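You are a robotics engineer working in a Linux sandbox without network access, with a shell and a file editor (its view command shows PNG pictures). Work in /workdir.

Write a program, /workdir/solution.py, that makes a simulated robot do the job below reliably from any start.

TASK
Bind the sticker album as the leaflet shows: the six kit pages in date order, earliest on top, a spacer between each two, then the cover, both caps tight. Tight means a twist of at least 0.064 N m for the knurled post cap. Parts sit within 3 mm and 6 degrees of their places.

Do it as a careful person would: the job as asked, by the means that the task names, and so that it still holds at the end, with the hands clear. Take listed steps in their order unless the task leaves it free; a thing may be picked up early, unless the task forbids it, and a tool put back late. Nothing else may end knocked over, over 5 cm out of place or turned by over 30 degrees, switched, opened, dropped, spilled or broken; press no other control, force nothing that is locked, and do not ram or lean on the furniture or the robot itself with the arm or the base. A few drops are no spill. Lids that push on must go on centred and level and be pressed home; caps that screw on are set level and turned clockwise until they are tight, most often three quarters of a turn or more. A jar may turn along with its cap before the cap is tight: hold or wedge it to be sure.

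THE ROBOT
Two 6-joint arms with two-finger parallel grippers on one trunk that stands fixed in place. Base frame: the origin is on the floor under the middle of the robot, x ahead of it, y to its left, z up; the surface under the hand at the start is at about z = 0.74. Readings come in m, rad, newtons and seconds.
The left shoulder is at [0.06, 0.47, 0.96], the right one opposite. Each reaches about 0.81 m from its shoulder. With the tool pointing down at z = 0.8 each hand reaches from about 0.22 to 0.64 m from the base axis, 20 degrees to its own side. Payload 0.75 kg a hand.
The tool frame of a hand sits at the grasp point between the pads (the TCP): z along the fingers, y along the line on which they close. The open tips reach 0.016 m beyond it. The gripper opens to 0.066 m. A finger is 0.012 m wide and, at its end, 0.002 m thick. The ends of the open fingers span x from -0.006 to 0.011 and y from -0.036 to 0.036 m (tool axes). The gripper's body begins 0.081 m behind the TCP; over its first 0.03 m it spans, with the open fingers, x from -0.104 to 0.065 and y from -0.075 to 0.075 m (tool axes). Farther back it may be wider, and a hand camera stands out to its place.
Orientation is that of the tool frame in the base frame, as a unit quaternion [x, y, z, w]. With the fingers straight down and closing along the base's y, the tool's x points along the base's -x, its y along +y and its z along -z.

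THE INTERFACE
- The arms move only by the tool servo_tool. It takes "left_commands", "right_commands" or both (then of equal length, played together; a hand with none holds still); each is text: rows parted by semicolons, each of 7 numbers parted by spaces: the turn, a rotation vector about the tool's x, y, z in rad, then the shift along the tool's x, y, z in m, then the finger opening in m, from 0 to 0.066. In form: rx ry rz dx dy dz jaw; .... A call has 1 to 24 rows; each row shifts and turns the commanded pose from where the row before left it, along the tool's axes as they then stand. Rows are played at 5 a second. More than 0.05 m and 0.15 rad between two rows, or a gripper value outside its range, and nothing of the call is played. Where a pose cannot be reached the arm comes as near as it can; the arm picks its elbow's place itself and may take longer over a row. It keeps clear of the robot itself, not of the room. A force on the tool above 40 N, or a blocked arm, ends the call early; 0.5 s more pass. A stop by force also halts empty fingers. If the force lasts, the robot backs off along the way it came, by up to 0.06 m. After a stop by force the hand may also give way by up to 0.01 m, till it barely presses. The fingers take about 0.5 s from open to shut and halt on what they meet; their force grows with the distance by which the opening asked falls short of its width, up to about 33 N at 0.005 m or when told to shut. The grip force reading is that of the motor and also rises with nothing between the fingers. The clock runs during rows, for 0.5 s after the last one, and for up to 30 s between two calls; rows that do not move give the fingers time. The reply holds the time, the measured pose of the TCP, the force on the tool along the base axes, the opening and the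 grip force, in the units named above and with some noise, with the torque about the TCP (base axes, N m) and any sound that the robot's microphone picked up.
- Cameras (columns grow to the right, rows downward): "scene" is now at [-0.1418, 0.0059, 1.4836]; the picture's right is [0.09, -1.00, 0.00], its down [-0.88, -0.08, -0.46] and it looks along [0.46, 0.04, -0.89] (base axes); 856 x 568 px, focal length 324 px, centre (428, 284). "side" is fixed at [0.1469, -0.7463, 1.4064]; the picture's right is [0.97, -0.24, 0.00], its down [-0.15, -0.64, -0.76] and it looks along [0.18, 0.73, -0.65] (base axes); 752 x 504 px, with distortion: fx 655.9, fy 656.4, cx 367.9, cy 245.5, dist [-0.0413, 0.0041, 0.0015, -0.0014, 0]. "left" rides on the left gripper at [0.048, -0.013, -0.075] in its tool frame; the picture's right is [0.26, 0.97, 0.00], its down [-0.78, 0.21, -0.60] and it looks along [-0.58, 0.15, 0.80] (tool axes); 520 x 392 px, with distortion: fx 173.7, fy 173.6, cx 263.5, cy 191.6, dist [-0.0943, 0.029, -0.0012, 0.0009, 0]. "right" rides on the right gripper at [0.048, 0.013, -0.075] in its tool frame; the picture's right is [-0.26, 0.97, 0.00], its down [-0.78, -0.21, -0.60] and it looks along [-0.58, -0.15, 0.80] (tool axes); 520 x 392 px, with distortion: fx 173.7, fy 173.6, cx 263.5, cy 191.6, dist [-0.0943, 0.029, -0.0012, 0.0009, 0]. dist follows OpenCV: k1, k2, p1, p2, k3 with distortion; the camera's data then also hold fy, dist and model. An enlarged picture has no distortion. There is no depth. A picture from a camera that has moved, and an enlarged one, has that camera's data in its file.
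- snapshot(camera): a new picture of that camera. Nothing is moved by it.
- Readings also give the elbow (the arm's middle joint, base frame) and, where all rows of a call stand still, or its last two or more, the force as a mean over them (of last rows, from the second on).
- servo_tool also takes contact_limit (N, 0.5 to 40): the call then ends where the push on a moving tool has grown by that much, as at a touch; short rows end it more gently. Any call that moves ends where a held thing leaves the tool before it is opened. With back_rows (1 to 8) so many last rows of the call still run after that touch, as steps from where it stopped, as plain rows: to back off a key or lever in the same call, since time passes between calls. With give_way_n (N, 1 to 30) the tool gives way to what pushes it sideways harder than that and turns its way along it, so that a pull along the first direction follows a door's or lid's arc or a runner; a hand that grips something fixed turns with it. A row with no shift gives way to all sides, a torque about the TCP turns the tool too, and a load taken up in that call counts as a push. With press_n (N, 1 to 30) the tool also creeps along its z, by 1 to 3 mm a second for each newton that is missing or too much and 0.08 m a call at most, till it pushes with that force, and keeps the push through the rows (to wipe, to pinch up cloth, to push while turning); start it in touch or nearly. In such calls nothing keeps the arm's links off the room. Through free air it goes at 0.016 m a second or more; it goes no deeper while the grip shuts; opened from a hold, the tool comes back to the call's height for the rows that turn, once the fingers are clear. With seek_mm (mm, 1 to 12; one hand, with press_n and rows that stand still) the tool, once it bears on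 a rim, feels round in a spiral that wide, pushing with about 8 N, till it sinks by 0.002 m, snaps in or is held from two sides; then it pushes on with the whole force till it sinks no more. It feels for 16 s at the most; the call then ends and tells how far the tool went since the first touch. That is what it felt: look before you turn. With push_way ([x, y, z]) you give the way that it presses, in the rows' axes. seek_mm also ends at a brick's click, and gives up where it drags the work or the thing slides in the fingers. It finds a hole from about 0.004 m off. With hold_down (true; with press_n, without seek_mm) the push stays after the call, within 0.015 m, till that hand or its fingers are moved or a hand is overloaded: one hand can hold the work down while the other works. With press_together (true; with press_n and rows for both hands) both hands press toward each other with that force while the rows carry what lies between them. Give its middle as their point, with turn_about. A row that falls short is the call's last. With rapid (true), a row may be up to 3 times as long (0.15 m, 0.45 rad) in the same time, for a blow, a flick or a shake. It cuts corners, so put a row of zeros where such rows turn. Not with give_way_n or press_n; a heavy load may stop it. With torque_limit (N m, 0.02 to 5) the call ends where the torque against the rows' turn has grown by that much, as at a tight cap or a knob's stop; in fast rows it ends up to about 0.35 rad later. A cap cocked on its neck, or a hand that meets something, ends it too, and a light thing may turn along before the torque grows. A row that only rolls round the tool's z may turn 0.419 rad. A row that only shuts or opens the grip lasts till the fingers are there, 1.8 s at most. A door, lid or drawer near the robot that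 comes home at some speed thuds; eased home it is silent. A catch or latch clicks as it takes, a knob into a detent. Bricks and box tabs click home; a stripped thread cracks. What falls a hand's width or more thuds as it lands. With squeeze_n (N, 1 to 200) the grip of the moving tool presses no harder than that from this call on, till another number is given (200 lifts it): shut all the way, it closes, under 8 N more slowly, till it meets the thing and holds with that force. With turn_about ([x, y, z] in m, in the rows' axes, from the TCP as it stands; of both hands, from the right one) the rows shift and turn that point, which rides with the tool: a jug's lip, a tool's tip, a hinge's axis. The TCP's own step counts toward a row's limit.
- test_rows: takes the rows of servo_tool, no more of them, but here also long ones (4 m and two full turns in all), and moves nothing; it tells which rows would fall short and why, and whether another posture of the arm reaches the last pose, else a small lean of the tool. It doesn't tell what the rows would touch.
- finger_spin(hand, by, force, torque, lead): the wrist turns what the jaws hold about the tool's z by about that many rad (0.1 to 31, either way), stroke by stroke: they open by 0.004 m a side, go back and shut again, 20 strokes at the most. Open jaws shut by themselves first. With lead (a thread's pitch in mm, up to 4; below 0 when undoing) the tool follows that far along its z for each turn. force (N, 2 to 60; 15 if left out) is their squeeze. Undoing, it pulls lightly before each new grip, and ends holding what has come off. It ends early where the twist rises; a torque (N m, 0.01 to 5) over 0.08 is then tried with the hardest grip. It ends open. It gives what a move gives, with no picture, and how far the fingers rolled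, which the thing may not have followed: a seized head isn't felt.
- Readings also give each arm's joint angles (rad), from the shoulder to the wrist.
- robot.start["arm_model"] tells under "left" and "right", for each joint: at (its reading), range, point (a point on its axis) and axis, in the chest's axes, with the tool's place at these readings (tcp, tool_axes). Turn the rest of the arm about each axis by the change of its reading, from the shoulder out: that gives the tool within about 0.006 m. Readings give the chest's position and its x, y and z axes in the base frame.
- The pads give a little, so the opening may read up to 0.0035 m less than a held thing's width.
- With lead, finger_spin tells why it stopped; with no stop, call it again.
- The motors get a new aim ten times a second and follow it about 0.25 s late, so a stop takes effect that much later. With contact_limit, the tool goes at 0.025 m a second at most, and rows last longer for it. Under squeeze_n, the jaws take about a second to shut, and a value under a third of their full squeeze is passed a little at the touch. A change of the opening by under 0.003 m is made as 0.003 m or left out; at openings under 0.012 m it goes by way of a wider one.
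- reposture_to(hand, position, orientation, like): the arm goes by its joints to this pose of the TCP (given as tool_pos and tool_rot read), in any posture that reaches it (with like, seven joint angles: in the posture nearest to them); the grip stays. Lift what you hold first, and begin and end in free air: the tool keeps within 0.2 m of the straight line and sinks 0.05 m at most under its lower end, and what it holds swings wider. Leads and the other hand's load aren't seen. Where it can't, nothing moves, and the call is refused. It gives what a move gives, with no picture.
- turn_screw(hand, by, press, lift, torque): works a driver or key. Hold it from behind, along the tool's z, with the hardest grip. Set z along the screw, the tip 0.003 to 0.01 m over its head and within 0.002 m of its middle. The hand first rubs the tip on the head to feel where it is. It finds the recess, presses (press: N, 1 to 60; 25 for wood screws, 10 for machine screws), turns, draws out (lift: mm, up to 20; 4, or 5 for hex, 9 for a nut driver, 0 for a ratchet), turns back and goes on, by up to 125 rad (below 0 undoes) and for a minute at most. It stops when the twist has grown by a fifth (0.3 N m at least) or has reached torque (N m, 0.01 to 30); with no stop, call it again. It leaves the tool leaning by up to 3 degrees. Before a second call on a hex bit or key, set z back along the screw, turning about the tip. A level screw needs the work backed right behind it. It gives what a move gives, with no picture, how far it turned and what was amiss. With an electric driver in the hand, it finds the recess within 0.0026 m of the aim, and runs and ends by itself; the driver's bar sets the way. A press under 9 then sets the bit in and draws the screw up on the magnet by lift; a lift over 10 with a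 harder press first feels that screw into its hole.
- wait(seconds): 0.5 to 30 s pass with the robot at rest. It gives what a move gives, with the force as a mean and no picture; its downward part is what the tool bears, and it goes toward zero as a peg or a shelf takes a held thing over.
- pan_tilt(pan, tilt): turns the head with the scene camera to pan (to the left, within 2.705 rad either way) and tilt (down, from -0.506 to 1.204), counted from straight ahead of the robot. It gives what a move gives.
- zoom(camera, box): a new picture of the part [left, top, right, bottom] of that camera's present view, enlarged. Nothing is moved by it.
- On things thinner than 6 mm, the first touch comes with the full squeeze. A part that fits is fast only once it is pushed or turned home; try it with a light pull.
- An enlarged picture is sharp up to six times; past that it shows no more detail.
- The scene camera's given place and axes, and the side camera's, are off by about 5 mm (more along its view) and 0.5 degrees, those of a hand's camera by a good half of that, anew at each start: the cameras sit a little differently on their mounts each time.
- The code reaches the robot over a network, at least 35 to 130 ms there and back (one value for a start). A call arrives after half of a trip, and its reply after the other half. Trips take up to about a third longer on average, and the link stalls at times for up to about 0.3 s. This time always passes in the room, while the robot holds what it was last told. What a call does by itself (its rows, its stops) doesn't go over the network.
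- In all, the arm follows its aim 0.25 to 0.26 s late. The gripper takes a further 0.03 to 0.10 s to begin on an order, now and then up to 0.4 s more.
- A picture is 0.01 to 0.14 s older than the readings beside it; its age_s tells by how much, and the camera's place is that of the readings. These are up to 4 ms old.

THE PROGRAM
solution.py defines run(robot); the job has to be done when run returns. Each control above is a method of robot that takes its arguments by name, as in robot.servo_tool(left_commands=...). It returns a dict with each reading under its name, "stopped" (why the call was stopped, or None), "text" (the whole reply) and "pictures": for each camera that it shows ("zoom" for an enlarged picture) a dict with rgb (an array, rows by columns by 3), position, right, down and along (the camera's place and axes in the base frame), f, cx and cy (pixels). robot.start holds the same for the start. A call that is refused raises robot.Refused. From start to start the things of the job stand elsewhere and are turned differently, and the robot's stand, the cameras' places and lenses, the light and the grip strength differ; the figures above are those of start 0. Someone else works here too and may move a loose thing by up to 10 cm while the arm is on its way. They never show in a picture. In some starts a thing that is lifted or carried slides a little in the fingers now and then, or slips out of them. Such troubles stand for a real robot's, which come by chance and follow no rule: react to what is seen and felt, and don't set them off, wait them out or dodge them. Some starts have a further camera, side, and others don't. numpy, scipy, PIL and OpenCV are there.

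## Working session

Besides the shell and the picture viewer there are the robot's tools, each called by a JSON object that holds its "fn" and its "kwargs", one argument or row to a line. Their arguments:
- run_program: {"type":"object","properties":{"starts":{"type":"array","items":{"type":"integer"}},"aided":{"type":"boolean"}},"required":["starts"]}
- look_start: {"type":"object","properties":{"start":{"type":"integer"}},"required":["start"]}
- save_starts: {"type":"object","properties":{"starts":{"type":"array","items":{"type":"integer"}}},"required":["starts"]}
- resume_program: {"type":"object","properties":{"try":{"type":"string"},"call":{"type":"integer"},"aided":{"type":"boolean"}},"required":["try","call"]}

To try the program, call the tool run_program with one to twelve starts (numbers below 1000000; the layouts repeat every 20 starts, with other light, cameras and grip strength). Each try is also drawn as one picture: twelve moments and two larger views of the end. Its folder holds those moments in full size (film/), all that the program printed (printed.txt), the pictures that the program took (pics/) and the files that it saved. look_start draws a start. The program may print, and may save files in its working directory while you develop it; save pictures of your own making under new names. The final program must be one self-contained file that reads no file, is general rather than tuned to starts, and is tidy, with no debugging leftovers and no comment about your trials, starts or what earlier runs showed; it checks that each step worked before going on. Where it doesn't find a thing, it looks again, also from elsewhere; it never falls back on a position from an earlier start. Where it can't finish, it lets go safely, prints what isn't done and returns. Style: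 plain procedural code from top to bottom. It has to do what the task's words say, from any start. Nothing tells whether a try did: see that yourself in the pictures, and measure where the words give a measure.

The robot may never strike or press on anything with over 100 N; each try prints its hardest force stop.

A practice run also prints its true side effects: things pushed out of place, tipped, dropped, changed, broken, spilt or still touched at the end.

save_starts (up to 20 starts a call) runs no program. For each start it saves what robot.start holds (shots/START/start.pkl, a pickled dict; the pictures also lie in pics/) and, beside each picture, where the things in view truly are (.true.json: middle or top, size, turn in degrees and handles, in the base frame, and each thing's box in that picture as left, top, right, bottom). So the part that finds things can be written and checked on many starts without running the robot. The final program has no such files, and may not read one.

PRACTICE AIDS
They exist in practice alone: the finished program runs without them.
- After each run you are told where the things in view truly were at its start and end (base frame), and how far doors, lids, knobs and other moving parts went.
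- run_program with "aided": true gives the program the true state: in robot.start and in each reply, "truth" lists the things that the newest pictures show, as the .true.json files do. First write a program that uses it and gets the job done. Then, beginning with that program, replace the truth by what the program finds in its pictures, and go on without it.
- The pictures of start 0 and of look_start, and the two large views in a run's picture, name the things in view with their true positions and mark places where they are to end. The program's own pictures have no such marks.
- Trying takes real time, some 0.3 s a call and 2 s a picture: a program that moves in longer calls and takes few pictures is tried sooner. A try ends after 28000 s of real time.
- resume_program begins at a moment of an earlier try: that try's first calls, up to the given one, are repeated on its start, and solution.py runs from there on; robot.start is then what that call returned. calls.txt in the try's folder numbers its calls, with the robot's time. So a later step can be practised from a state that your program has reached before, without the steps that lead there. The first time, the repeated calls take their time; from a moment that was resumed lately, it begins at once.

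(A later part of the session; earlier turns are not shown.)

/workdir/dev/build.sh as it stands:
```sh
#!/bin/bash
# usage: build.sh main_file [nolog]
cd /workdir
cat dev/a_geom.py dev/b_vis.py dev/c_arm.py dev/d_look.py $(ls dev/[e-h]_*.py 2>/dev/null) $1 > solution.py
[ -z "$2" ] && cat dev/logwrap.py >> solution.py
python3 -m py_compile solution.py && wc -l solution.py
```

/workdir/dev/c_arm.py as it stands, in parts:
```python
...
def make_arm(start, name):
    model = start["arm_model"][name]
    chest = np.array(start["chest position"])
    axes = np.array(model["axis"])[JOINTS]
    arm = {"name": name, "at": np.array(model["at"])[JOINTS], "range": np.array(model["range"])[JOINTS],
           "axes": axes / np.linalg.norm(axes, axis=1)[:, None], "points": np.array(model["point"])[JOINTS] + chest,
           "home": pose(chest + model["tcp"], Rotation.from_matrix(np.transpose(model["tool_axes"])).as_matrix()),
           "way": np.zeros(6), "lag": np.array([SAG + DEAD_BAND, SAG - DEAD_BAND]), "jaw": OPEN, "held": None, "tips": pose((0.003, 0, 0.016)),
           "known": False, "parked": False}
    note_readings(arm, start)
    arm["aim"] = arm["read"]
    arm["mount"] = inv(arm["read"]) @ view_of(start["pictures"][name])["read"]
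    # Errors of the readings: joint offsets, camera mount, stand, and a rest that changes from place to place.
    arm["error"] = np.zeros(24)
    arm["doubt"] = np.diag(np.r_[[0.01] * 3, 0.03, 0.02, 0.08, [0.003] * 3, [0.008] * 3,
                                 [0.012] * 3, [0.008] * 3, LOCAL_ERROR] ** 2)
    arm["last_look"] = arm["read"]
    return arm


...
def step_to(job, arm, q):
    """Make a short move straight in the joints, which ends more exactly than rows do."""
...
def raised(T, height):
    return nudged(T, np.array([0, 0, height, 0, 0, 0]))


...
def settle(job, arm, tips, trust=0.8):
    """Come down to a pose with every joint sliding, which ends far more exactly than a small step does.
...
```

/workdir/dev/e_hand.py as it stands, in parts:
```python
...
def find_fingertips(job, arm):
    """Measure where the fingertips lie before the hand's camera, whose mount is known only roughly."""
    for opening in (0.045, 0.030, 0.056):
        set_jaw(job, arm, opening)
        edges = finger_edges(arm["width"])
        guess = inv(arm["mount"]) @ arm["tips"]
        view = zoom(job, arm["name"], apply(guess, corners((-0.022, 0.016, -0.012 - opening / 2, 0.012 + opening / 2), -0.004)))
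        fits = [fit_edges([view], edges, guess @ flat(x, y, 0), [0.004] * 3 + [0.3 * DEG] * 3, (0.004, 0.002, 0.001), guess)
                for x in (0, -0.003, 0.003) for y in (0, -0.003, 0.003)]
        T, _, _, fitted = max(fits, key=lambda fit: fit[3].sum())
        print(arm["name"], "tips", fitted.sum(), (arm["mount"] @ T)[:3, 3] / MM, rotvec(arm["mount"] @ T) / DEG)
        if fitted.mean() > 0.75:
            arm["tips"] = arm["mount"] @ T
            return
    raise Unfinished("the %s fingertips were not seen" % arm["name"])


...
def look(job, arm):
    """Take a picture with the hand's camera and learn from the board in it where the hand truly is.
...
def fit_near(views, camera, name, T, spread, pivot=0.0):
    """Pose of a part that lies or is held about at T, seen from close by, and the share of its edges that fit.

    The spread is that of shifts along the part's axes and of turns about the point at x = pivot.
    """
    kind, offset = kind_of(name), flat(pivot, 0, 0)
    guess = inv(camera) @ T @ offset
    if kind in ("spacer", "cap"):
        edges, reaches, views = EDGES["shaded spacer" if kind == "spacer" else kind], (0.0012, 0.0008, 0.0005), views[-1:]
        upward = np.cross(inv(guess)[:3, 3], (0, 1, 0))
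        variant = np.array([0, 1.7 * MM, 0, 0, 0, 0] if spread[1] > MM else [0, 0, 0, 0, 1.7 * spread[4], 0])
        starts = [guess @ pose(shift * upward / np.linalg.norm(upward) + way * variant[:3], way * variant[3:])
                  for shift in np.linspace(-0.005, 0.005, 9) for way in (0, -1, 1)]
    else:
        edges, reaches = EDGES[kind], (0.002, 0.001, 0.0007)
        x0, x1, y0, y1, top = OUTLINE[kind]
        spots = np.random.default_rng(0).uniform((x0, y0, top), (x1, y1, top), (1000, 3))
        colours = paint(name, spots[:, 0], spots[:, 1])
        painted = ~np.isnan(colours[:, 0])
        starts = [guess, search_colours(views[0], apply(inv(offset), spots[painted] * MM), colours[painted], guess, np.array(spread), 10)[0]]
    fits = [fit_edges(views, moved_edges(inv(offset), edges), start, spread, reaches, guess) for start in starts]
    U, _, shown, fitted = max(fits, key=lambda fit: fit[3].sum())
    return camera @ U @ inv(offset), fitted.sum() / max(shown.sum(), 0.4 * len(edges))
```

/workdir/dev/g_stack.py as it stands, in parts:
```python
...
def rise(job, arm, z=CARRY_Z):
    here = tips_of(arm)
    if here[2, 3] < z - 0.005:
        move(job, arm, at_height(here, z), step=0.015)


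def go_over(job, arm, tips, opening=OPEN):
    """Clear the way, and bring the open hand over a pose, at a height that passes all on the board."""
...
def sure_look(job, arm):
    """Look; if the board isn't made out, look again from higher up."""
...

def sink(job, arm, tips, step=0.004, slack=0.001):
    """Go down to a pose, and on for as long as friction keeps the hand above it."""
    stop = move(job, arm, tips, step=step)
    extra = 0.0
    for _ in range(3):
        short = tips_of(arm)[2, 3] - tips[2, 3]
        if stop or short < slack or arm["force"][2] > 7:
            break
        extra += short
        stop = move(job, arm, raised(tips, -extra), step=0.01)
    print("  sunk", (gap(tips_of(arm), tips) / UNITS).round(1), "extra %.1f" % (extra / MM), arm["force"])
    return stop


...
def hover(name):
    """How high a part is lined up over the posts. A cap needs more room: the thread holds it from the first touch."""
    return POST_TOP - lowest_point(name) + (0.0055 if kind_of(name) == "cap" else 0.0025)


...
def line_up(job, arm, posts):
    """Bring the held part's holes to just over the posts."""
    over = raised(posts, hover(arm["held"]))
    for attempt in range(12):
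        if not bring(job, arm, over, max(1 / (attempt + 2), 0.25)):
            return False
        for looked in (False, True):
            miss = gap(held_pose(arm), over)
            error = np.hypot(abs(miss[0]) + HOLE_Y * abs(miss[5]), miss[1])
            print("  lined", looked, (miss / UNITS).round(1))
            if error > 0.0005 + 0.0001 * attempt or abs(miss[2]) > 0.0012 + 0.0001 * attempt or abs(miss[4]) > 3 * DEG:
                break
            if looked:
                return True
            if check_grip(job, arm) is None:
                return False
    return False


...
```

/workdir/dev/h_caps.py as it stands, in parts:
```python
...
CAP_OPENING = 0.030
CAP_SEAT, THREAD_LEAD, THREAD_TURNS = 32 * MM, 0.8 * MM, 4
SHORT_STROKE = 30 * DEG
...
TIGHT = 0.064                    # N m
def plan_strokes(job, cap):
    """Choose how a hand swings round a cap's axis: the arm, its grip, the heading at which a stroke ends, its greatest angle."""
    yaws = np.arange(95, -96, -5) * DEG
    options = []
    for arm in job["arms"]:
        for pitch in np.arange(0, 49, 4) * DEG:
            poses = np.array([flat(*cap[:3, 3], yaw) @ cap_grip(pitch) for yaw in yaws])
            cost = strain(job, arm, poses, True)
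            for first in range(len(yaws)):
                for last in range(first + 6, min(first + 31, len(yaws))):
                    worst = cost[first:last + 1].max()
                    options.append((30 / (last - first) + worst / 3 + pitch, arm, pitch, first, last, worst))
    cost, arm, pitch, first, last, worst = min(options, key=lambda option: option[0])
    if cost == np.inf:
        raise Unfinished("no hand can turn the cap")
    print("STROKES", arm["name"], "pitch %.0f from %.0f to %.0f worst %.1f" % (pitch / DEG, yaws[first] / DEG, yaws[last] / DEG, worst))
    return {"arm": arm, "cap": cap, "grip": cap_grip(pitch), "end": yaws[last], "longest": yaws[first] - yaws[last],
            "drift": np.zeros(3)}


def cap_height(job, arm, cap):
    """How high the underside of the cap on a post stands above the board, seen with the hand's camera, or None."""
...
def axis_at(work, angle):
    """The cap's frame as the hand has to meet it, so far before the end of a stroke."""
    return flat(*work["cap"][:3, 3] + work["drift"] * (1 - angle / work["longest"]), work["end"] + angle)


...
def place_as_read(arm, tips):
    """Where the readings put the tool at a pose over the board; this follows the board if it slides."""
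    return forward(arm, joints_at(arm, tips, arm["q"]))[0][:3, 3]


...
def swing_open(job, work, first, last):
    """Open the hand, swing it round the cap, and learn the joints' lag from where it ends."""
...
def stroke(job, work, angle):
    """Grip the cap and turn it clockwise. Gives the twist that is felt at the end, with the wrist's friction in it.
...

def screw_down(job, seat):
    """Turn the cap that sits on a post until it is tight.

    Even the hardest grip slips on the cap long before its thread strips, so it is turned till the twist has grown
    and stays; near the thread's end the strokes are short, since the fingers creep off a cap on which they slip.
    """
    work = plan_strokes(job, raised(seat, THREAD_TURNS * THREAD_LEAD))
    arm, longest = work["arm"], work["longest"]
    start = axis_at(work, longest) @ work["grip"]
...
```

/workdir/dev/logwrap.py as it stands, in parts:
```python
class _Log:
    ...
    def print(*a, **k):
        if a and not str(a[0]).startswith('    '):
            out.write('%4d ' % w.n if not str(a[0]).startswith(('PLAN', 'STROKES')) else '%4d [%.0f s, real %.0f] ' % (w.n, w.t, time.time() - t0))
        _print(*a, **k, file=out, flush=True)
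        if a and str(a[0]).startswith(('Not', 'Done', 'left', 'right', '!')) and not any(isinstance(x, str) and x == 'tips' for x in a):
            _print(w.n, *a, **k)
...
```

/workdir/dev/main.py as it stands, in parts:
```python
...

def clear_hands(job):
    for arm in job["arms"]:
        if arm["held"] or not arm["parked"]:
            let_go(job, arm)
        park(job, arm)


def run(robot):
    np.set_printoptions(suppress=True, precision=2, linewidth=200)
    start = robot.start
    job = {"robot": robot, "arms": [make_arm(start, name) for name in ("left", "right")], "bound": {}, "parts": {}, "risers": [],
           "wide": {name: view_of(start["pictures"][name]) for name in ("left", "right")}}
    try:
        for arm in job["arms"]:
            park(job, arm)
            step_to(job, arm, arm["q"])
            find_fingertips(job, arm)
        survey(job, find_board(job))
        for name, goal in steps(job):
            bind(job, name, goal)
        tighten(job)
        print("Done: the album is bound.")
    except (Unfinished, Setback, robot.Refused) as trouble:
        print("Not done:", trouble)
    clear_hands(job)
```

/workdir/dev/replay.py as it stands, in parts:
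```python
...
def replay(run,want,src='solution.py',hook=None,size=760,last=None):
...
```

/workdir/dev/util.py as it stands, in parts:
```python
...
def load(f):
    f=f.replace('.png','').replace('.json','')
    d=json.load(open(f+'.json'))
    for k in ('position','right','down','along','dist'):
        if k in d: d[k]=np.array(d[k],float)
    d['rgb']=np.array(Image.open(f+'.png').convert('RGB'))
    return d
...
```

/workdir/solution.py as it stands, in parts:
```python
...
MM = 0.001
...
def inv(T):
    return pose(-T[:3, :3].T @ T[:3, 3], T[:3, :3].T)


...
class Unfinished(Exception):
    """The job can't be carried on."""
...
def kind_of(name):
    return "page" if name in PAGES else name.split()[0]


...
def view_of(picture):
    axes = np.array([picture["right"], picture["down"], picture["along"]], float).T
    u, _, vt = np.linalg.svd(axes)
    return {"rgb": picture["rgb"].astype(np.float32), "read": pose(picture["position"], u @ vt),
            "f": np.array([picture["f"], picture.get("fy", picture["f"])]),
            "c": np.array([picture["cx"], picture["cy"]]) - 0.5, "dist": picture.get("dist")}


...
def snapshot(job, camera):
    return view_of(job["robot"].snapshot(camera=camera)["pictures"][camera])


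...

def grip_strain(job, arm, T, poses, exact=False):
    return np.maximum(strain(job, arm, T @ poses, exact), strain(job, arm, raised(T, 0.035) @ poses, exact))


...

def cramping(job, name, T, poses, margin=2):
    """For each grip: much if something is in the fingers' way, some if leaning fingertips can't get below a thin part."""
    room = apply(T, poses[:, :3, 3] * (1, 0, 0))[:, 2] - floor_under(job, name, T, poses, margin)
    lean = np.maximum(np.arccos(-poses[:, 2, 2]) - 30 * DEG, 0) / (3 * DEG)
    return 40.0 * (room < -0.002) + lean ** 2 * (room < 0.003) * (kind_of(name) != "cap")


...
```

```bash
cd /workdir && for r in runs/01[4-9]* runs/02*; do f=$r/debug.txt; [ -f $f ] && echo "$r lying-low: $(grep -E 'lying' $f | awk '{for(i=1;i<=NF;i++) if($i ~ /^0\.[0-9][0-9]$/){ if($i<0.6) print $1":"$3":"$i; break}}' | tr '\n' ' ') grip-big: $(grep -E ' grip ' $f | awk '{ if($3<0.55) print $1":"$3}' | tr '\n' ' ') $(tail -1 $f | cut -c1-40)"; done; cat dev/tr.py; ls runs/022_start6
```

```text
runs/014_start0 lying-low:  grip-big:   422 Not done: not seated
runs/014_start10 lying-low:  grip-big:    66 Not done: not seated
runs/014_start3 lying-low:  grip-big:   416 SEATED cover 28 1.00 [ 0.2  0.9 -0.
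runs/014_start6 lying-low:  grip-big:   482 SEATED cover 28 1.00 [-0.1  0.   0.
runs/015_start6 lying-low:  grip-big:    76   sunk [-0.1 -2.9 -0.6 -1.2 -0.1  0
runs/016_start6 lying-low:  grip-big:    59 RES cap at 1.00 [ 0.52  0.23 32.71 
runs/017_start0 lying-low:  grip-big:  END sim 1075 real 1352
runs/017_start18 lying-low:  grip-big:  END sim 138 real 222
runs/017_start6 lying-low:  grip-big:  END sim 1223 real 1474
runs/017_start8 lying-low:  grip-big:  END sim 97 real 176
runs/018_start0 lying-low:  grip-big:  END sim 268 real 500
runs/018_start18 lying-low:  grip-big:  END sim 127 real 289
runs/018_start6 lying-low: 18:cap:0.11  grip-big:  END sim 30 real 53
runs/018_start8 lying-low:  grip-big:  END sim 178 real 358
runs/019_start0 lying-low:  grip-big:  END sim 266 real 550
runs/019_start14 lying-low:  grip-big:  END sim 70 real 133
runs/019_start6 lying-low:  grip-big:  END sim 331 real 682
runs/019_start8 lying-low: 18:cap:0.24  grip-big:  END sim 31 real 57
runs/020_start0 lying-low:  grip-big:  END sim 239 real 471
runs/020_start14 lying-low:  grip-big:  END sim 251 real 522
runs/020_start18 lying-low:  grip-big:  END sim 288 real 466
runs/020_start6 lying-low:  grip-big:  END sim 231 real 384
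runs/021_start0 lying-low:  grip-big:  END sim 1333 real 4521
runs/021_start6 lying-low:  grip-big:  END sim 370 real 701
runs/022_start18 lying-low:  grip-big: 393:0.35 397:0.35 400:0.40 666:0.38 682:0.35 910:0.45 913:0.42  END sim 1486 real 2879
runs/022_start6 lying-low:  grip-big:  END sim 942 real 2966
runs/023_start18 lying-low:  grip-big:  END sim 11 real 10
runs/024_start18 lying-low:  grip-big:  END sim 161 real 152
runs/025_start14 lying-low: 291:spacer:0.33 301:spacer:0.31  grip-big:  END sim 401 real 688
runs/025_start18 lying-low: 153:spacer:0.29  grip-big: 396:0.49 1093:0.51 1158:0.47 1443:0.35 1447:0.51 1451:0.42  END sim 1897 real 3776
runs/026_start14 lying-low:  grip-big:  END sim 414 real 781
runs/026_start18 lying-low:  grip-big: 84:0.49 102:0.47  END sim 492 real 903
runs/027_start18 lying-low:  grip-big:  END sim 365 real 396
"""tr.py RUN lo hi [words]: truth changes of the back cover and the caps in the air"""
import pickle,sys
st,L=pickle.load(open('/workdir/runs/%s/log.pkl'%sys.argv[1],'rb'))
last=None; words=sys.argv[4:] or ['back','cap']
for n,name,kw,r in L:
    t=[(x['name'][:12],x['centre'],x['yaw'],x['tilt']) for x in (r.get('truth') or []) if any(w in x['name'] for w in words) and not('cap' in x['name'] and x['centre'][2]<0.77)]
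    if t and t!=last and int(sys.argv[2])<=n<=int(sys.argv[3]): print(n,name[:5],str(t).replace("'","").replace('knurled post','cap').replace('album back c','back')); last=t
calls.txt
debug.txt
film
film.png
log.pkl
pics
printed.txt
solution.py
```

```bash
cd /workdir && cat > dev/moved.py <<'E'
"""moved.py RUN...: things on the table whose true place jumped (aided runs)"""
import pickle,sys,numpy as np
for run in sys.argv[1:]:
    st,L=pickle.load(open('/workdir/runs/%s/log.pkl'%run,'rb'))
    seen=[(x['name'],np.array(x['centre'])) for x in (st.get('truth') or []) if 'centre' in x]
    if not seen: print(run,'no truth'); continue
    out=[]
    for n,name,kw,r in L:
        for x in (r.get('truth') or []):
            if 'centre' not in x: continue
            c=np.array(x['centre'])
            if c[2]<0.766 and not any(nm==x['name'] and np.linalg.norm(c-d)<0.012 for nm,d in seen):
                out.append((n,x['name'][:18],x['centre'],x.get('yaw'),x.get('tilt'))); seen.append((x['name'],c))
    print(run,str(out).replace("'","")[:900])
E
python3 dev/moved.py 018_start6 019_start8 018_start8 019_start6 021_start0 022_start6 025_start14 026_start14 026_start18
```

```text
018_start6 [(16, knurled post cap, [0.293, -0.001, 0.756], 86.0, 0)]
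019_start8 [(16, knurled post cap, [0.337, 0.043, 0.756], 85.0, 0)]
018_start8 []
019_start6 []
021_start0 [(39, green winter kit p, [0.441, -0.065, 0.754], -89.0, 0), (68, spacer strip, [0.52, -0.063, 0.755], -90.0, 0), (96, purple moon kit pa, [0.442, -0.064, 0.758], -90.0, 0), (159, orange pumpkin kit, [0.441, -0.064, 0.762], -90.0, 0), (222, brown acorn kit pa, [0.44, 0.025, 0.765], -90.0, 0), (775, spacer strip, [0.513, -0.069, 0.763], -91.0, 0)]
022_start6 [(27, green winter kit p, [0.244, -0.05, 0.764], -180.0, 0), (29, green winter kit p, [0.244, -0.049, 0.751], -180.0, 0), (54, green winter kit p, [0.441, -0.114, 0.754], -90.0, 0), (81, spacer strip, [0.519, -0.114, 0.755], -90.0, 0), (110, purple moon kit pa, [0.441, -0.114, 0.758], -90.0, 0), (165, orange pumpkin kit, [0.44, -0.114, 0.762], -90.0, 0), (212, brown acorn kit pa, [0.439, -0.023, 0.765], -90.0, 1), (575, spacer strip, [0.512, -0.12, 0.763], -91.0, 0), (599, purple moon kit pa, [0.431, -0.121, 0.758], -91.0, 0), (600, green winter kit p, [0.43, -0.119, 0.754], -91.0, 0), (632, orange pumpkin kit, [0.429, -0.119, 0.762], -91.0, 0)]
025_start14 [(38, green winter kit p, [0.49, -0.014, 0.754], -90.0, 0), (62, spacer strip, [0.357, 0.059, 0.763], -90.0, 0), (64, spacer strip, [0.356, 0.058, 0.75], -90.0, 0), (89, spacer strip, [0.348, 0.071, 0.761], -90.0, 0), (120, spacer strip, [0.388, -0.15, 0.762], -110.0, 1), (122, spacer strip, [0.389, -0.149, 0.75], -110.0, 0), (134, spacer strip, [0.406, -0.171, 0.75], -77.0, 0), (160, spacer strip, [0.388, -0.111, 0.763], -110.0, 1), (162, spacer strip, [0.39, -0.108, 0.75], -110.0, 0), (199, spacer strip, [0.568, -0.015, 0.755], -89.0, 0), (225, spacer strip, [0.384, 0.07, 0.764], -90.0, 1), (227, spacer strip, [0.385, 0.069, 0.75], -90.0, 0)]
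026_start14 [(63, green winter kit p, [0.491, -0.014, 0.754], -90.0, 0), (140, spacer strip, [0.569, -0.014, 0.755], -90.0, 0), (176, purple moon kit pa, [0.491, -0.014, 0.758], -90.0, 0), (295, orange pumpkin kit, [0.491, -0.014, 0.762], -90.0, 0)]
026_start18 [(39, green winter kit p, [0.541, 0.037, 0.754], -91.0, 0), (139, spacer strip, [0.619, 0.036, 0.755], -90.0, 0), (165, purple moon kit pa, [0.366, -0.048, 0.765], -90.0, 0), (168, purple moon kit pa, [0.365, -0.05, 0.751], -90.0, 0), (206, purple moon kit pa, [0.541, 0.036, 0.758], -90.0, 0), (330, orange pumpkin kit, [0.541, 0.036, 0.762], -90.0, 0)]
```

```bash
cd /workdir && python3 - <<'E'
import pickle
for run in ('018_start6','019_start8'):
    st,L=pickle.load(open('/workdir/runs/%s/log.pkl'%run,'rb'))
    print(run,[(x['centre'],x.get('yaw')) for x in st['truth'] if 'cap' in x['name']])
    for n,name,kw,r in L[10:20]:
        print(n,name,r.get('time'),r.get('left_tool_pos'),r.get('right_tool_pos'),[(x['centre']) for x in (r.get('truth') or []) if 'cap' in x['name']])
E
cat runs/018_start6/debug.txt | cut -c1-200 | tail -12
```

```text
018_start6 [([0.285, -0.079, 0.756], 90.0), ([0.285, -0.149, 0.756], 90.0)]
11 zoom None None None [[0.285, -0.079, 0.756], [0.285, -0.149, 0.756]]
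12 zoom None None None [[0.285, -0.079, 0.756], [0.285, -0.149, 0.756]]
13 servo_tool 21.1 [0.2736, 0.502, 0.9894] [0.2733, -0.4974, 0.9913] [[0.285, -0.079, 0.756], [0.285, -0.149, 0.756]]
14 servo_tool 24.7 [0.2745, 0.5023, 0.9904] [0.2847, -0.0678, 0.8631] [[0.285, -0.079, 0.756], [0.285, -0.149, 0.756]]
15 snapshot None None None [[0.285, -0.079, 0.756], [0.285, -0.149, 0.756]]
16 servo_tool 27.8 [0.2749, 0.5024, 0.9908] [0.284, -0.0726, 0.7836] [[0.293, -0.001, 0.756], [0.285, -0.149, 0.756]]
17 snapshot None None None [[0.293, -0.001, 0.756], [0.285, -0.149, 0.756]]
18 zoom None None None [[0.293, -0.001, 0.756], [0.285, -0.149, 0.756]]
19 servo_tool 29.9 [0.2751, 0.5023, 0.9907] [0.2835, -0.0751, 0.8289] [[0.293, -0.001, 0.756], [0.285, -0.149, 0.756]]
019_start8 [([0.335, -0.029, 0.756], 90.0), ([0.335, -0.099, 0.756], 90.0)]
11 zoom None None None [[0.335, -0.029, 0.756], [0.335, -0.099, 0.756]]
12 zoom None None None [[0.335, -0.029, 0.756], [0.335, -0.099, 0.756]]
13 servo_tool 20.6 [0.2719, 0.5007, 0.9891] [0.2731, -0.499, 0.9899] [[0.335, -0.029, 0.756], [0.335, -0.099, 0.756]]
14 servo_tool 24.6 [0.2713, 0.5007, 0.988] [0.3276, -0.0248, 0.8656] [[0.335, -0.029, 0.756], [0.335, -0.099, 0.756]]
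15 snapshot None None None [[0.335, -0.029, 0.756], [0.335, -0.099, 0.756]]
16 servo_tool 28.9 [0.271, 0.5006, 0.9876] [0.3379, -0.0283, 0.7869] [[0.337, 0.043, 0.756], [0.335, -0.099, 0.756]]
17 snapshot None None None [[0.337, 0.043, 0.756], [0.335, -0.099, 0.756]]
18 zoom None None None [[0.337, 0.043, 0.756], [0.335, -0.099, 0.756]]
19 servo_tool 30.8 [0.271, 0.5007, 0.9874] [0.336, -0.0285, 0.8273] [[0.337, 0.043, 0.756], [0.335, -0.099, 0.756]]
   4 left tips 18 [ 4.186 -1.21  17.559] [0.035 0.032 0.021]
   8 right tips 18 [ 4.568 -0.373 17.016] [-0.103 -0.019 -0.03 ]
  12 cap score 0.63940525
  12 cap score 0.57620823
  12     cover [ 129. -132.    8.] [-0.  0.  0.];  12     spacer 0 [-99.9 210.    8. ] [   0.    0. -180.];  12     spacer 1 [-99.9 300.    8. ] [ -0.  -0. 180.];  12     spacer 2 [ -99.9 -209.9    8.
  12 [11 s, real 33] PLAN cap 1 right cost 0.2 x 1 pitch 6 direct yaws 90 30
  15   look right True [(321, 182), (38, 33), (216, 121)] moved [ 0.6  6.6 -0.4 -0.2  1.1 -1.7] sd [0.07 0.08 0.12 0.03 0.03 0.02]
  17   look right False [(289, 128), (24, 21), (197, 106)] moved [ 0.7 -0.   0.  -0.1 -0.2 -0.1] sd [0.06 0.05 0.07 0.02 0.03 0.02]
  18   lying cap 1 0.11 [-5.6  0.9  0.7  0.7 -0.2 -0. ]
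  19 take False
END sim 30 real 53
```

```bash
cd /workdir && python3 - <<'E'
import glob,re
for f in sorted(glob.glob('runs/0[12]*/debug.txt')):
    prev=[];out=[];n=0
    for l in open(f):
        m=re.match(r'\s*(\d+)\s+(\S+)',l)
        if not m: continue
        if m.group(2)=='width': prev=[]
        if m.group(2)=='grip':
            v=re.search(r'\[(.*?)\]',l)
            if v:
                v=[float(x) for x in v.group(1).split()]; prev.append(v)
                if len(prev)==2:
                    n+=1
                    if max(map(abs,v[:3]))>1 or max(map(abs,v[3:]))>1.5: out.append((m.group(1),v))
    if n: print(f[5:-10],n,out)
E
```

```text
011_start0 1 []
011_start1 1 [('48', [-0.2, 0.1, 6.2, 0.1, -6.4, 0.0])]
012_start10 1 []
012_start6 2 []
014_start0 13 []
014_start10 2 []
014_start3 14 []
014_start6 16 []
016_start6 1 []
017_start0 1 []
017_start18 1 []
017_start6 1 []
017_start8 1 []
018_start0 1 []
018_start18 1 []
018_start8 1 []
019_start0 1 []
019_start14 1 []
019_start6 1 []
020_start0 1 []
020_start14 1 []
020_start18 1 []
020_start6 1 []
021_start0 22 []
021_start6 9 []
022_start18 29 []
022_start6 18 []
025_start14 8 []
025_start18 39 []
026_start14 9 []
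026_start18 10 []
```

```bash
cd /workdir && python3 - <<'E'
import re
def sub(f,a,b):
    t=open(f).read(); assert a in t,(f,a); open(f,'w').write(t.replace(a,b))
sub('dev/e_hand.py','np.linspace(-0.005, 0.005, 9)','np.linspace(-0.005, 0.005, 19)')
sub('dev/c_arm.py','''    arm["mount"] = inv(arm["read"]) @ view_of(start["pictures"][name])["read"]\n''','')
sub('dev/e_hand.py','''known only roughly."""
    for opening''','''known only roughly."""
    step_to(job, arm, arm["q"])
    job["wide"][arm["name"]] = snapshot(job, arm["name"])
    arm["mount"] = inv(arm["read"]) @ job["wide"][arm["name"]]["read"]
    for opening''')
sub('dev/main.py','''            step_to(job, arm, arm["q"])\n''','')
sub('dev/main.py','''    start = robot.start
    job = {"robot": robot, "arms": [make_arm(start, name) for name in ("left", "right")], "bound": {}, "parts": {}, "risers": [],
           "wide": {name: view_of(start["pictures"][name]) for name in ("left", "right")}}
''','''    job = {"robot": robot, "arms": [make_arm(robot.start, name) for name in ("left", "right")],
           "bound": {}, "parts": {}, "risers": [], "wide": {}}
''')
sub('dev/g_stack.py','(0.0055 if kind_of(name) == "cap" else 0.0025)','(0.0055 if kind_of(name) == "cap" else 0.003)')
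sub('dev/g_stack.py','abs(miss[2]) > 0.0012 + 0.0001 * attempt','abs(miss[2]) > 0.0017 + 0.0001 * attempt')
t=open('dev/h_caps.py').read()
i=t.index('def screw_down')
t=t[:i]+'''def turn_tight(job, work, seat):
    """Go down round the cap and turn it, stroke by stroke, until it is tight.

    Even the hardest grip slips on the cap long before its thread strips, so it is turned till the twist has grown
    and stays; near the thread's end the strokes are short, since the fingers creep off a cap on which they slip.
    """
    arm, longest, twists = work["arm"], work["longest"], work["twists"]
    work["drift"] = np.zeros(3)
    start = axis_at(work, longest) @ work["grip"]
    go_over(job, arm, start, CAP_OPENING)
    for clearance in (0.012, 0.0):
        sure_look(job, arm)
        settle(job, arm, raised(start, clearance))
    look(job, arm)
    swing_open(job, work, longest, 0)
    look(job, arm)
    grown, origin = np.zeros(3), place_as_read(arm, start)
    while work["left"] > -2 * SHORT_STROKE or grown.mean() < TIGHT:
        if work["left"] < -2 * np.pi:
            raise Unfinished("a cap does not get tight")
        angle = np.clip(work["left"] - 0.5 * SHORT_STROKE, SHORT_STROKE, longest)
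        swing_open(job, work, 0, angle)
        if len(twists) % 2:
            look(job, arm)
            work["drift"][:2] = np.clip(origin - place_as_read(arm, start), -0.002, 0.002)[:2]
        twists.append(stroke(job, work, angle))
        grown = np.array(twists[-3:]) - np.median(twists[:9])
        work["left"] -= angle
        work["cap"] = raised(seat, THREAD_LEAD * max(work["left"] / (2 * np.pi), 0))
        print("stroke %.2f turns left" % (work["left"] / 2 / np.pi), grown, work["drift"] / MM)
    swing_open(job, work, 0, SHORT_STROKE)


def screw_down(job, seat):
    """Tighten the cap that sits on a post, and see that it has gone down to its seat."""
    work = plan_strokes(job, raised(seat, THREAD_TURNS * THREAD_LEAD))
    for _ in range(4):
        try:
            turn_tight(job, work, seat)
            break
        except (Setback, job["robot"].Refused) as trouble:
            print("Trying again:", trouble)
            clear_hands(job)
    else:
        raise Unfinished("a cap could not be turned")
    height = cap_height(job, work["arm"], seat)
    rise(job, work["arm"])
    if height and abs(height - CAP_SEAT) > 0.0018:
        raise Unfinished("a cap has not gone down to its seat")
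'''
t=t.replace('''"longest": yaws[first] - yaws[last],
            "drift": np.zeros(3)}''','''"longest": yaws[first] - yaws[last],
            "left": 2 * np.pi * THREAD_TURNS, "twists": []}''')
open('dev/h_caps.py','w').write(t)
# clear_hands belongs with the grasping helpers
m=open('dev/main.py').read()
blk=m[m.index('def clear_hands'):m.index('def run(')]
open('dev/main.py','w').write(m.replace(blk,''))
sub('dev/g_stack.py','def sink(',blk+'def sink(')
E
dev/build.sh dev/main.py; python3 -m pyflakes solution.py 2>/dev/null | head
```

```text
1607 solution.py
```

{"fn": "run_program", "kwargs": {
  "starts": [35,30],
  "aided": true
}}

```text
start 35: the program ran to its end; ended at 65 s after 51 calls; force stops 0; side effects: none; picture: runs/028_start35/film.png
truly, at the start (base frame, m): green winter kit page middle [0.541, 0.15, 0.759], turned -90.0 degrees; spacer strip middle [0.39, 0.23, 0.758], turned -90.0 degrees; purple moon kit page middle [0.541, -0.29, 0.759], turned -90.0 degrees; spacer strip middle [0.39, 0.14, 0.758], turned -90.0 degrees; orange pumpkin kit page middle [0.541, -0.026, 0.759], turned -90.0 degrees; spacer strip middle [0.39, 0.05, 0.758], turned -90.0 degrees; brown acorn kit page middle [0.541, 0.238, 0.759], turned -90.0 degrees; spacer strip middle [0.39, -0.28, 0.758], turned -90.0 degrees; blue school kit page middle [0.541, -0.378, 0.759], turned -90.0 degrees; spacer strip middle [0.39, -0.37, 0.758], turned -90.0 degrees; red apple kit page middle [0.541, 0.062, 0.759], turned -90.0 degrees; album front cover middle [0.547, -0.202, 0.757], turned -90.0 degrees; knurled post cap middle [0.399, -0.094, 0.756], turned -103.0 degrees; knurled post cap middle [0.385, -0.149, 0.756], turned 90.0 degrees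; album board middle [0.49, -0.07, 0.748], turned -90.0 degrees; album back cover middle [0.54, -0.114, 0.769], turned -90.0 degrees
truly, at the end (base frame, m): green winter kit page middle [0.354, -0.019, 0.751], turned -90.0 degrees; spacer strip middle [0.39, 0.23, 0.758], turned -90.0 degrees; purple moon kit page middle [0.541, -0.29, 0.759], turned -90.0 degrees; spacer strip middle [0.39, 0.14, 0.758], turned -90.0 degrees; orange pumpkin kit page middle [0.541, -0.026, 0.759], turned -90.0 degrees; spacer strip middle [0.39, 0.05, 0.758], turned -90.0 degrees; brown acorn kit page middle [0.541, 0.238, 0.759], turned -90.0 degrees; spacer strip middle [0.39, -0.28, 0.758], turned -90.0 degrees; blue school kit page middle [0.541, -0.378, 0.759], turned -90.0 degrees; spacer strip middle [0.39, -0.37, 0.758], turned -90.0 degrees; red apple kit page middle [0.541, 0.062, 0.759], turned -90.0 degrees; album front cover middle [0.547, -0.202, 0.757], turned -90.0 degrees; knurled post cap middle [0.399, -0.094, 0.756], turned -103.0 degrees; knurled post cap middle [0.385, -0.149, 0.756], turned 90.0 degrees
51 Not done: the green lies out of reach

start 30: the program ran to its end; ended at 57 s after 43 calls; force stops 0; side effects: none; picture: runs/028_start30/film.png
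truly, at the start (base frame, m): green winter kit page middle [0.491, 0.15, 0.759], turned -90.0 degrees; spacer strip middle [0.34, 0.23, 0.758], turned -90.0 degrees; purple moon kit page middle [0.491, -0.29, 0.759], turned -90.0 degrees; spacer strip middle [0.34, 0.14, 0.758], turned -90.0 degrees; orange pumpkin kit page middle [0.491, -0.026, 0.759], turned -90.0 degrees; spacer strip middle [0.34, 0.05, 0.758], turned -90.0 degrees; brown acorn kit page middle [0.491, 0.238, 0.759], turned -90.0 degrees; spacer strip middle [0.34, -0.28, 0.758], turned -90.0 degrees; blue school kit page middle [0.491, -0.378, 0.759], turned -90.0 degrees; spacer strip middle [0.34, -0.37, 0.758], turned -90.0 degrees; red apple kit page middle [0.491, 0.062, 0.759], turned -90.0 degrees; album front cover middle [0.497, -0.202, 0.757], turned -90.0 degrees; knurled post cap middle [0.353, -0.085, 0.756], turned -48.0 degrees; knurled post cap middle [0.335, -0.149, 0.756], turned 90.0 degrees; album board middle [0.44, -0.07, 0.748], turned -90.0 degrees; album back cover middle [0.49, -0.114, 0.769], turned -90.0 degrees
truly, at the end (base frame, m): green winter kit page middle [0.304, -0.021, 0.751], turned -90.0 degrees; spacer strip middle [0.34, 0.23, 0.758], turned -90.0 degrees; purple moon kit page middle [0.491, -0.29, 0.759], turned -90.0 degrees; spacer strip middle [0.34, 0.14, 0.758], turned -90.0 degrees; orange pumpkin kit page middle [0.491, -0.026, 0.759], turned -90.0 degrees; spacer strip middle [0.34, 0.05, 0.758], turned -90.0 degrees; brown acorn kit page middle [0.491, 0.238, 0.759], turned -90.0 degrees; spacer strip middle [0.34, -0.28, 0.758], turned -90.0 degrees; blue school kit page middle [0.491, -0.378, 0.759], turned -90.0 degrees; spacer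 strip middle [0.34, -0.37, 0.758], turned -90.0 degrees; red apple kit page middle [0.491, 0.062, 0.759], turned -90.0 degrees; album front cover middle [0.497, -0.202, 0.757], turned -90.0 degrees; knurled post cap middle [0.353, -0.085, 0.756], turned -48.0 degrees; knurled post cap middle [0.335, -0.149, 0.756], turned 90.0 degrees
43 Not done: the green lies out of reach
```

```bash
cd /workdir && cut -c1-260 runs/028_start30/debug.txt; cat dev/plan_test.py
```

```text
   6 left tips 18 [ 4.7   4.39 18.13] [ 0.19 -0.04 -0.15]
  12 right tips 18 [ 3.58 -3.05 18.18] [-0.01 -0.07  0.02]
  16 cap score 0.5241636
  16 cap score 0.50929374
  16     cover [ 128.9 -132.     8. ] [ 0.  0. -0.];  16     spacer 0 [-99.9 120.    8. ] [ 0. -0. -0.];  16     spacer 1 [-99.9 299.9   8. ] [ 0.  -0.   0.1];  16     spacer 2 [ -99.8 -209.9    8. ] [-0.  -0.   0.1];  16     spacer 3 [-99.8 210.    8. ] [ 0. 
  16 [13 s, real 27] PLAN green left cost 11.9 x -70 pitch 9 (array([-0.06,  0.05,  0.  ]), 0)
  19   look left 0.84 True 0 (0, [(120, 116), (94, 84)]) moved [9.1 7.5 1.2 0.5 2.9 1.4] sd [0.12 0.06 0.05 0.03 0.08 0.01]
  23   look left 0.70 False 0 (0, [(86, 73), (71, 54)]) moved [ 1.2 -0.5 -0.3  0.   0.   0.1] sd [0.03 0.04 0.03 0.03 0.05 0.02]
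  23   lying green 1.00 [ 0.1  0.   0.  -0.2 -0.2 -0.1]
  23   over [-0.  -0.7 10.1 -0.   0.2  0.4]
  24   sunk [-1.9  1.  -1.5  0.3  0.4  0.1] extra 0.0 [-0.9  0.8  2. ]
  25   width 55.4
  27   look left 0.64 False 0 (0, [(55, 40), (36, 27)]) moved [-0.1  0.2 -0.3 -0.1 -0.  -0. ] sd [0.03 0.06 0.04 0.04 0.08 0.02]
  27   grip 1.00 [-0.   0.4  0.8  0.  -0.5  0.3]
  30   look left 0.58 True 8 (1, [(240, 145), (171, 103)]) moved [ 0.7  0.5  0.2  0.2 -0.1  0. ] sd [0.06 0.09 0.07 0.02 0.03 0.02]
  30   grip 1.00 [ 0.  0. -0.  0.  0.  0.]
  34   look left 0.34 False 8 (0, [(179, 62), (153, 90)]) moved [ 0.1  0.   0.1  0.1 -0.  -0. ] sd [0.09 0.09 0.09 0.02 0.03 0.03]
  34   grip 1.00 [-0.  0.  0.  0. -0.  0.]
  38   sunk [-1.  -0.5  0.9 -0.2  0.1  0.3] extra 0.0 [-0.1 -1.4  1.4]
  43 cap score 0.5501859
  43 cap score 0.50929374
  43     cover [ 128.9 -132.1    8. ] [ 0.   0.  -0.2];  43     spacer 0 [-99.9 209.9   8. ] [ 0.  -0.   0.1];  43     spacer 1 [-99.8 120.    8. ] [ 0. -0. -0.];  43     spacer 2 [-99.8 299.9   8. ] [ 0. -0. -0.];  43     spacer 3 [ -99.9 -209.9    8. ] [-0. 
  43 Not done: the green lies out of reach
END sim 57 real 97
import sys,pickle,time,json; sys.path.insert(0,'dev')
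import replay,util; G=replay.load_code('solution.py'); globals().update(G)
def make(k):
    st=pickle.load(open('shots/%d/start.pkl'%k,'rb')); t=json.load(open('shots/%d/pics/000_scene.true.json'%k))
    t=t if isinstance(t,list) else t.get('things',t)
    bx,by=[x for x in t if 'board' in x['name']][0]['centre'][:2]
    W={n:flat(bx+.129,by+y,.757) for n,y in zip(['brown','green','red','orange','purple','blue','cover'],[.308,.22,.132,.044,-.22,-.308,-.132])}
    for i,y in enumerate([.3,.21,.12,-.21,-.3]): W['spacer %d'%i]=flat(bx-.1,by+y,.757)
    job=dict(arms=[make_arm(st,n) for n in('left','right')],board=flat(bx,by,.749),back=flat(bx+.129,by-.044,.749),bound={},risers=list(W.items()))
    for i,x in enumerate([x for x in t if 'cap' in x['name']]): W['cap %d'%i]=flat(*x['centre'][:2],.749)
    for a in job['arms']: a['misses']={'take':0,'thread':0}
    job['parts']=W; return job
if __name__=='__main__':
  for k in map(int,sys.argv[1:]):
    job=make(k); out=[]; G['print']=lambda *a: out.append(' '.join(str(x) for x in a[1:]).replace('array','').replace('direct','').replace('cost ','c').replace('pitch ','p').replace('spacer ','s').replace('left','L').replace('right','R'))
    def bind(job,wanted,goal):
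        for _ in range(3):
            names=[n for n in job['parts'] if n.split()[0]==wanted]
            try: name,arm,T,grip,target,direct=plan_carry(job,names,goal)
            except Unfinished as e: out.append('!!!'+str(e)); return
            if direct: del job['parts'][name]; job['bound'][name if name in PAGES else name+' b']=goal; return
            job['parts'][name]=target
    t=time.time(); [bind(job,*s) for s in G['steps'](job)]; print(k,job['board'][:2,3],'%.1fs'%(time.time()-t),' | '.join(out))
```

View /workdir/runs/028_start30/film.png

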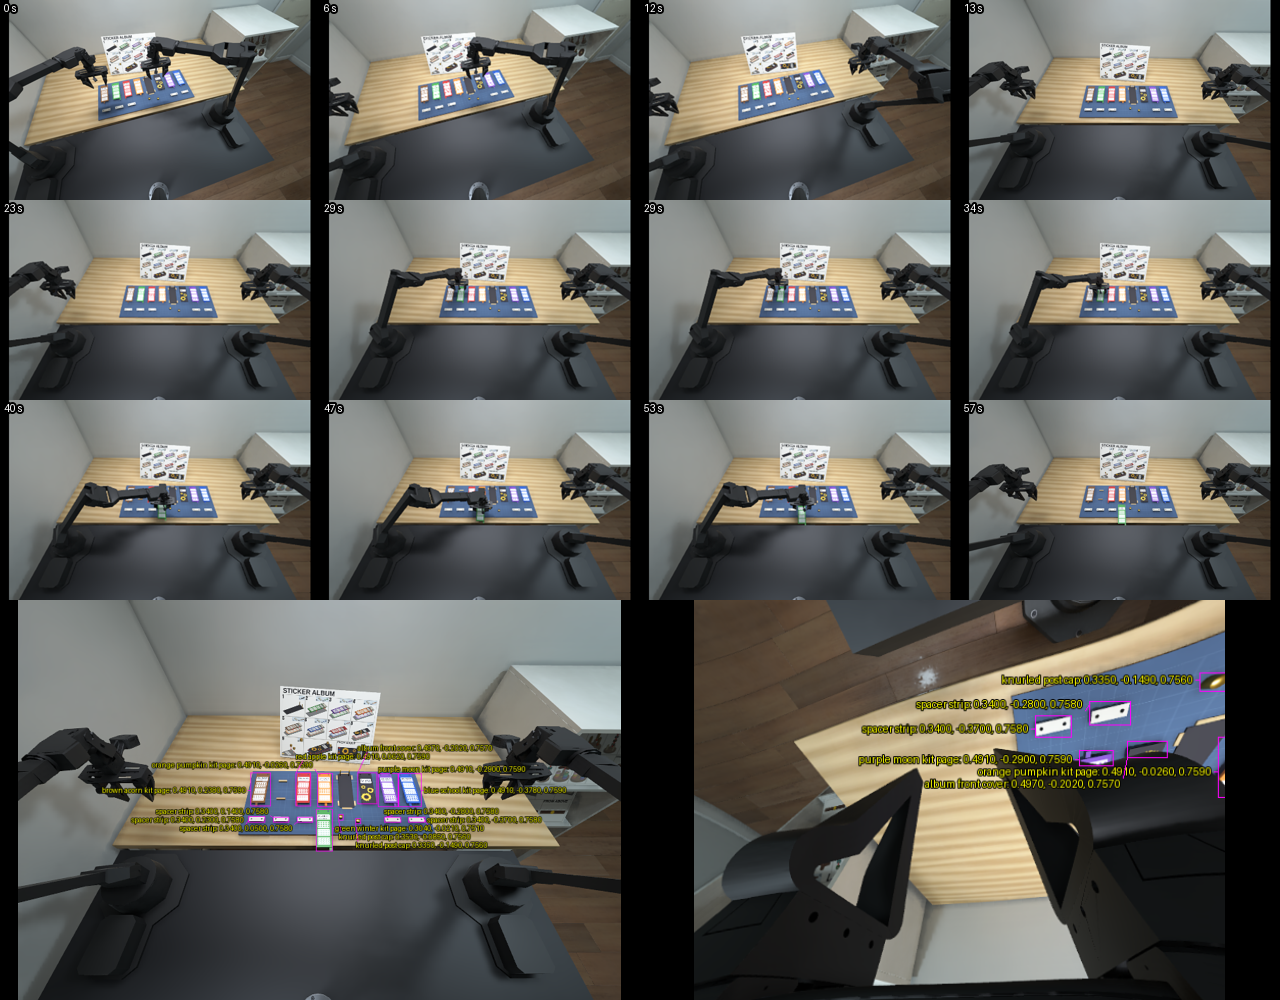

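```bash
cd /workdir && grep -o "green \[[^;]*;" runs/028_start30/debug.txt runs/028_start35/debug.txt; python3 - <<'E' 2>&1 | tail -20
import sys; sys.path.insert(0,'dev'); import replay,numpy as np
def hook(G):
    f=G['plan_carry']
    def g(job,names,goal):
        T=job['parts'][names[0]]; poses,awk=G['grips'](names[0])
        print('T',T[:3,3],G['rotvec'](T)/G['DEG'])
        for arm in job['arms']:
            a=G['grip_strain'](job,arm,T,poses); b=G['grip_strain'](job,arm,goal,poses,True)
            print(arm['name'],a.min(),b.min(),(a+b).min(), G['cramping'](job,names[0],T,poses).min())
        return f(job,names,goal)
    G['plan_carry']=g
replay.replay('028_start30',[],'runs/028_start30/solution.py',hook)
E
```

```text
runs/028_start30/debug.txt:green [129.1 220.    8. ] [-0.  0.  0.];
runs/028_start30/debug.txt:green [-282.9   48.7    0. ] [  -0.     0.  -179.8];
runs/028_start35/debug.txt:green [129.1 220.    8. ] [-0.  0.  0.];
runs/028_start35/debug.txt:green [-283.    50.5    0. ] [  -0.   -0. -180.];
  look left 0.84 True 0 (0, [(120, 116), (94, 84)]) moved [9.1 7.5 1.2 0.5 2.9 1.4] sd [0.12 0.06 0.05 0.03 0.08 0.01]
  look left 0.70 False 0 (0, [(86, 73), (71, 54)]) moved [ 1.2 -0.5 -0.3  0.   0.   0.1] sd [0.03 0.04 0.03 0.03 0.05 0.02]
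  lying green 1.00 [ 0.1  0.   0.  -0.2 -0.2 -0.1]
  over [-0.  -0.7 10.1 -0.   0.2  0.4]
  sunk [-1.9  1.  -1.5  0.3  0.4  0.1] extra 0.0 [-0.9  0.8  2. ]
  width 55.4
  look left 0.64 False 0 (0, [(55, 40), (36, 27)]) moved [-0.1  0.2 -0.3 -0.1 -0.  -0. ] sd [0.03 0.06 0.04 0.04 0.08 0.02]
  grip 1.00 [-0.   0.4  0.8  0.  -0.5  0.3]
  look left 0.58 True 8 (1, [(240, 145), (171, 103)]) moved [ 0.7  0.5  0.2  0.2 -0.1  0. ] sd [0.06 0.09 0.07 0.02 0.03 0.02]
  grip 1.00 [ 0.  0. -0.  0.  0.  0.]
  look left 0.34 False 8 (0, [(179, 62), (153, 90)]) moved [ 0.1  0.   0.1  0.1 -0.  -0. ] sd [0.09 0.09 0.09 0.02 0.03 0.03]
  grip 1.00 [-0.  0.  0.  0. -0.  0.]
  sunk [-1.  -0.5  0.9 -0.2  0.1  0.3] extra 0.0 [-0.1 -1.4  1.4]
cap score 0.5501859
cap score 0.50929374
    cover [ 128.9 -132.1    8. ] [ 0.   0.  -0.2];    spacer 0 [-99.9 209.9   8. ] [ 0.  -0.   0.1];    spacer 1 [-99.8 120.    8. ] [ 0. -0. -0.];    spacer 2 [-99.8 299.9   8. ] [ 0. -0. -0.];    spacer 3 [ -99.9 -209.9    8. ] [-0. -0.  0.];    spacer 4 [ -99.8 -299.9    8. ] [-0.  -0.  -0.1];    orange [129.1  43.9   8. ] [0. 0. 0.];    red [129.1 132.    8. ] [-0.  0.  0.];    brown [129.1 307.9   8. ] [-0.  0.  0.];    blue [ 129.1 -308.     8. ] [0. 0. 0.];    purple [ 129.1 -220.     8. ] [ 0. -0.  0.];    green [-282.9   48.7    0. ] [  -0.     0.  -179.8];    cap 0 [-105.  -80.    0.] [0. 0. 0.];    cap 1 [-86. -16.   0.] [0. 0. 0.];
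T [ 0.17 -0.02  0.75] [  -0.      0.   -179.68]
left inf inf inf 0.0
right inf 0.1264144721793739 inf 0.0
Not done: the green lies out of reach
```

```bash
cd /workdir && cat > tmp/t1.py <<'E'
import sys; sys.path.insert(0,'dev'); import replay,numpy as np,io,contextlib,cv2
np.set_printoptions(suppress=True,precision=1)
o=sys.stdout
def hook(G):
    f=G['fit_flat_part']; m=G['matches']
    def g(views,camera,kind,T,spread,*a):
        r=f(views,camera,kind,T,spread,*a)
        if kind=='page' and G['centre_of']('red',T)[0]<0.36: print('guess',T[:3,3]*1000,round(G['yaw_of'](T)/G['DEG']),'->',r[0][:3,3]*1000,G['rotvec'](r[0])/G['DEG'],r[1:],file=o)
        return r
    def mm(image,name,size,count):
        r=m(image,name,size,count)
        if name=='red':
            print([(round(s,2),(p[:2,3]*1000).round(),round(G['yaw_of'](p)/G['DEG'])) for s,p in r if G['centre_of']('red',p)[0]<-0.05],file=o)
            cv2.imwrite('tmp/a.png',cv2.resize(image[...,::-1],None,fx=2,fy=2))
        return r
    G['fit_flat_part']=g; G['matches']=mm
with contextlib.redirect_stdout(io.StringIO()): replay.replay(sys.argv[1],[],sys.argv[2],hook)
E
python3 tmp/t1.py 028_start30 solution.py
```

```text
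[]
[(np.float64(0.73), array([-60.,  50.]), 0), (np.float64(0.54), array([-288.,   50.]), -180), (np.float64(0.51), array([-254.,   50.]), -180)]
guess [388.57 -14.92 756.  ] 0 -> [392.46 -15.43 746.44] [ 0.01 -0.34  0.33] (np.int64(52), np.float64(0.9629629629629629))
guess [227.2  -15.19 756.  ] -180 -> [232.16 -16.24 743.65] [   8.54    0.29 -179.51] (np.int64(18), np.float64(0.3333333333333333))
guess [160.57 -15.31 756.  ] -180 -> [166.87 -16.67 747.17] [  -0.31   -0.01 -179.69] (np.int64(28), np.float64(0.875))
guess [321.95 -15.03 756.  ] 0 -> [316.32 -14.48 768.27] [ 0.36 -4.63  0.57] (np.int64(11), np.float64(0.36666666666666664))
guess [194.57 -15.25 756.  ] -180 -> [201.46 -16.52 745.74] [   0.19   -0.07 -179.68] (np.int64(38), np.float64(0.8260869565217391))
guess [355.95 -14.97 756.  ] 0 -> [358.23 -15.26 754.42] [ 0.4  -4.4   0.52] (np.int64(20), np.float64(0.45454545454545453))
guess [390.69 -15.34 749.  ] 0 -> [390.68 -15.24 749.  ] [0.   0.   0.38] (np.int64(54), np.float64(1.0))
guess [165.83 -16.61 749.  ] -180 -> [165.64 -16.63 749.  ] [  -0.      0.   -179.68] (np.int64(28), np.float64(0.875))[ WARN:0@2.105] global loadsave.cpp:1063 imwrite_ Unsupported depth image for selected encoder is fallbacked to CV_8U.
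```

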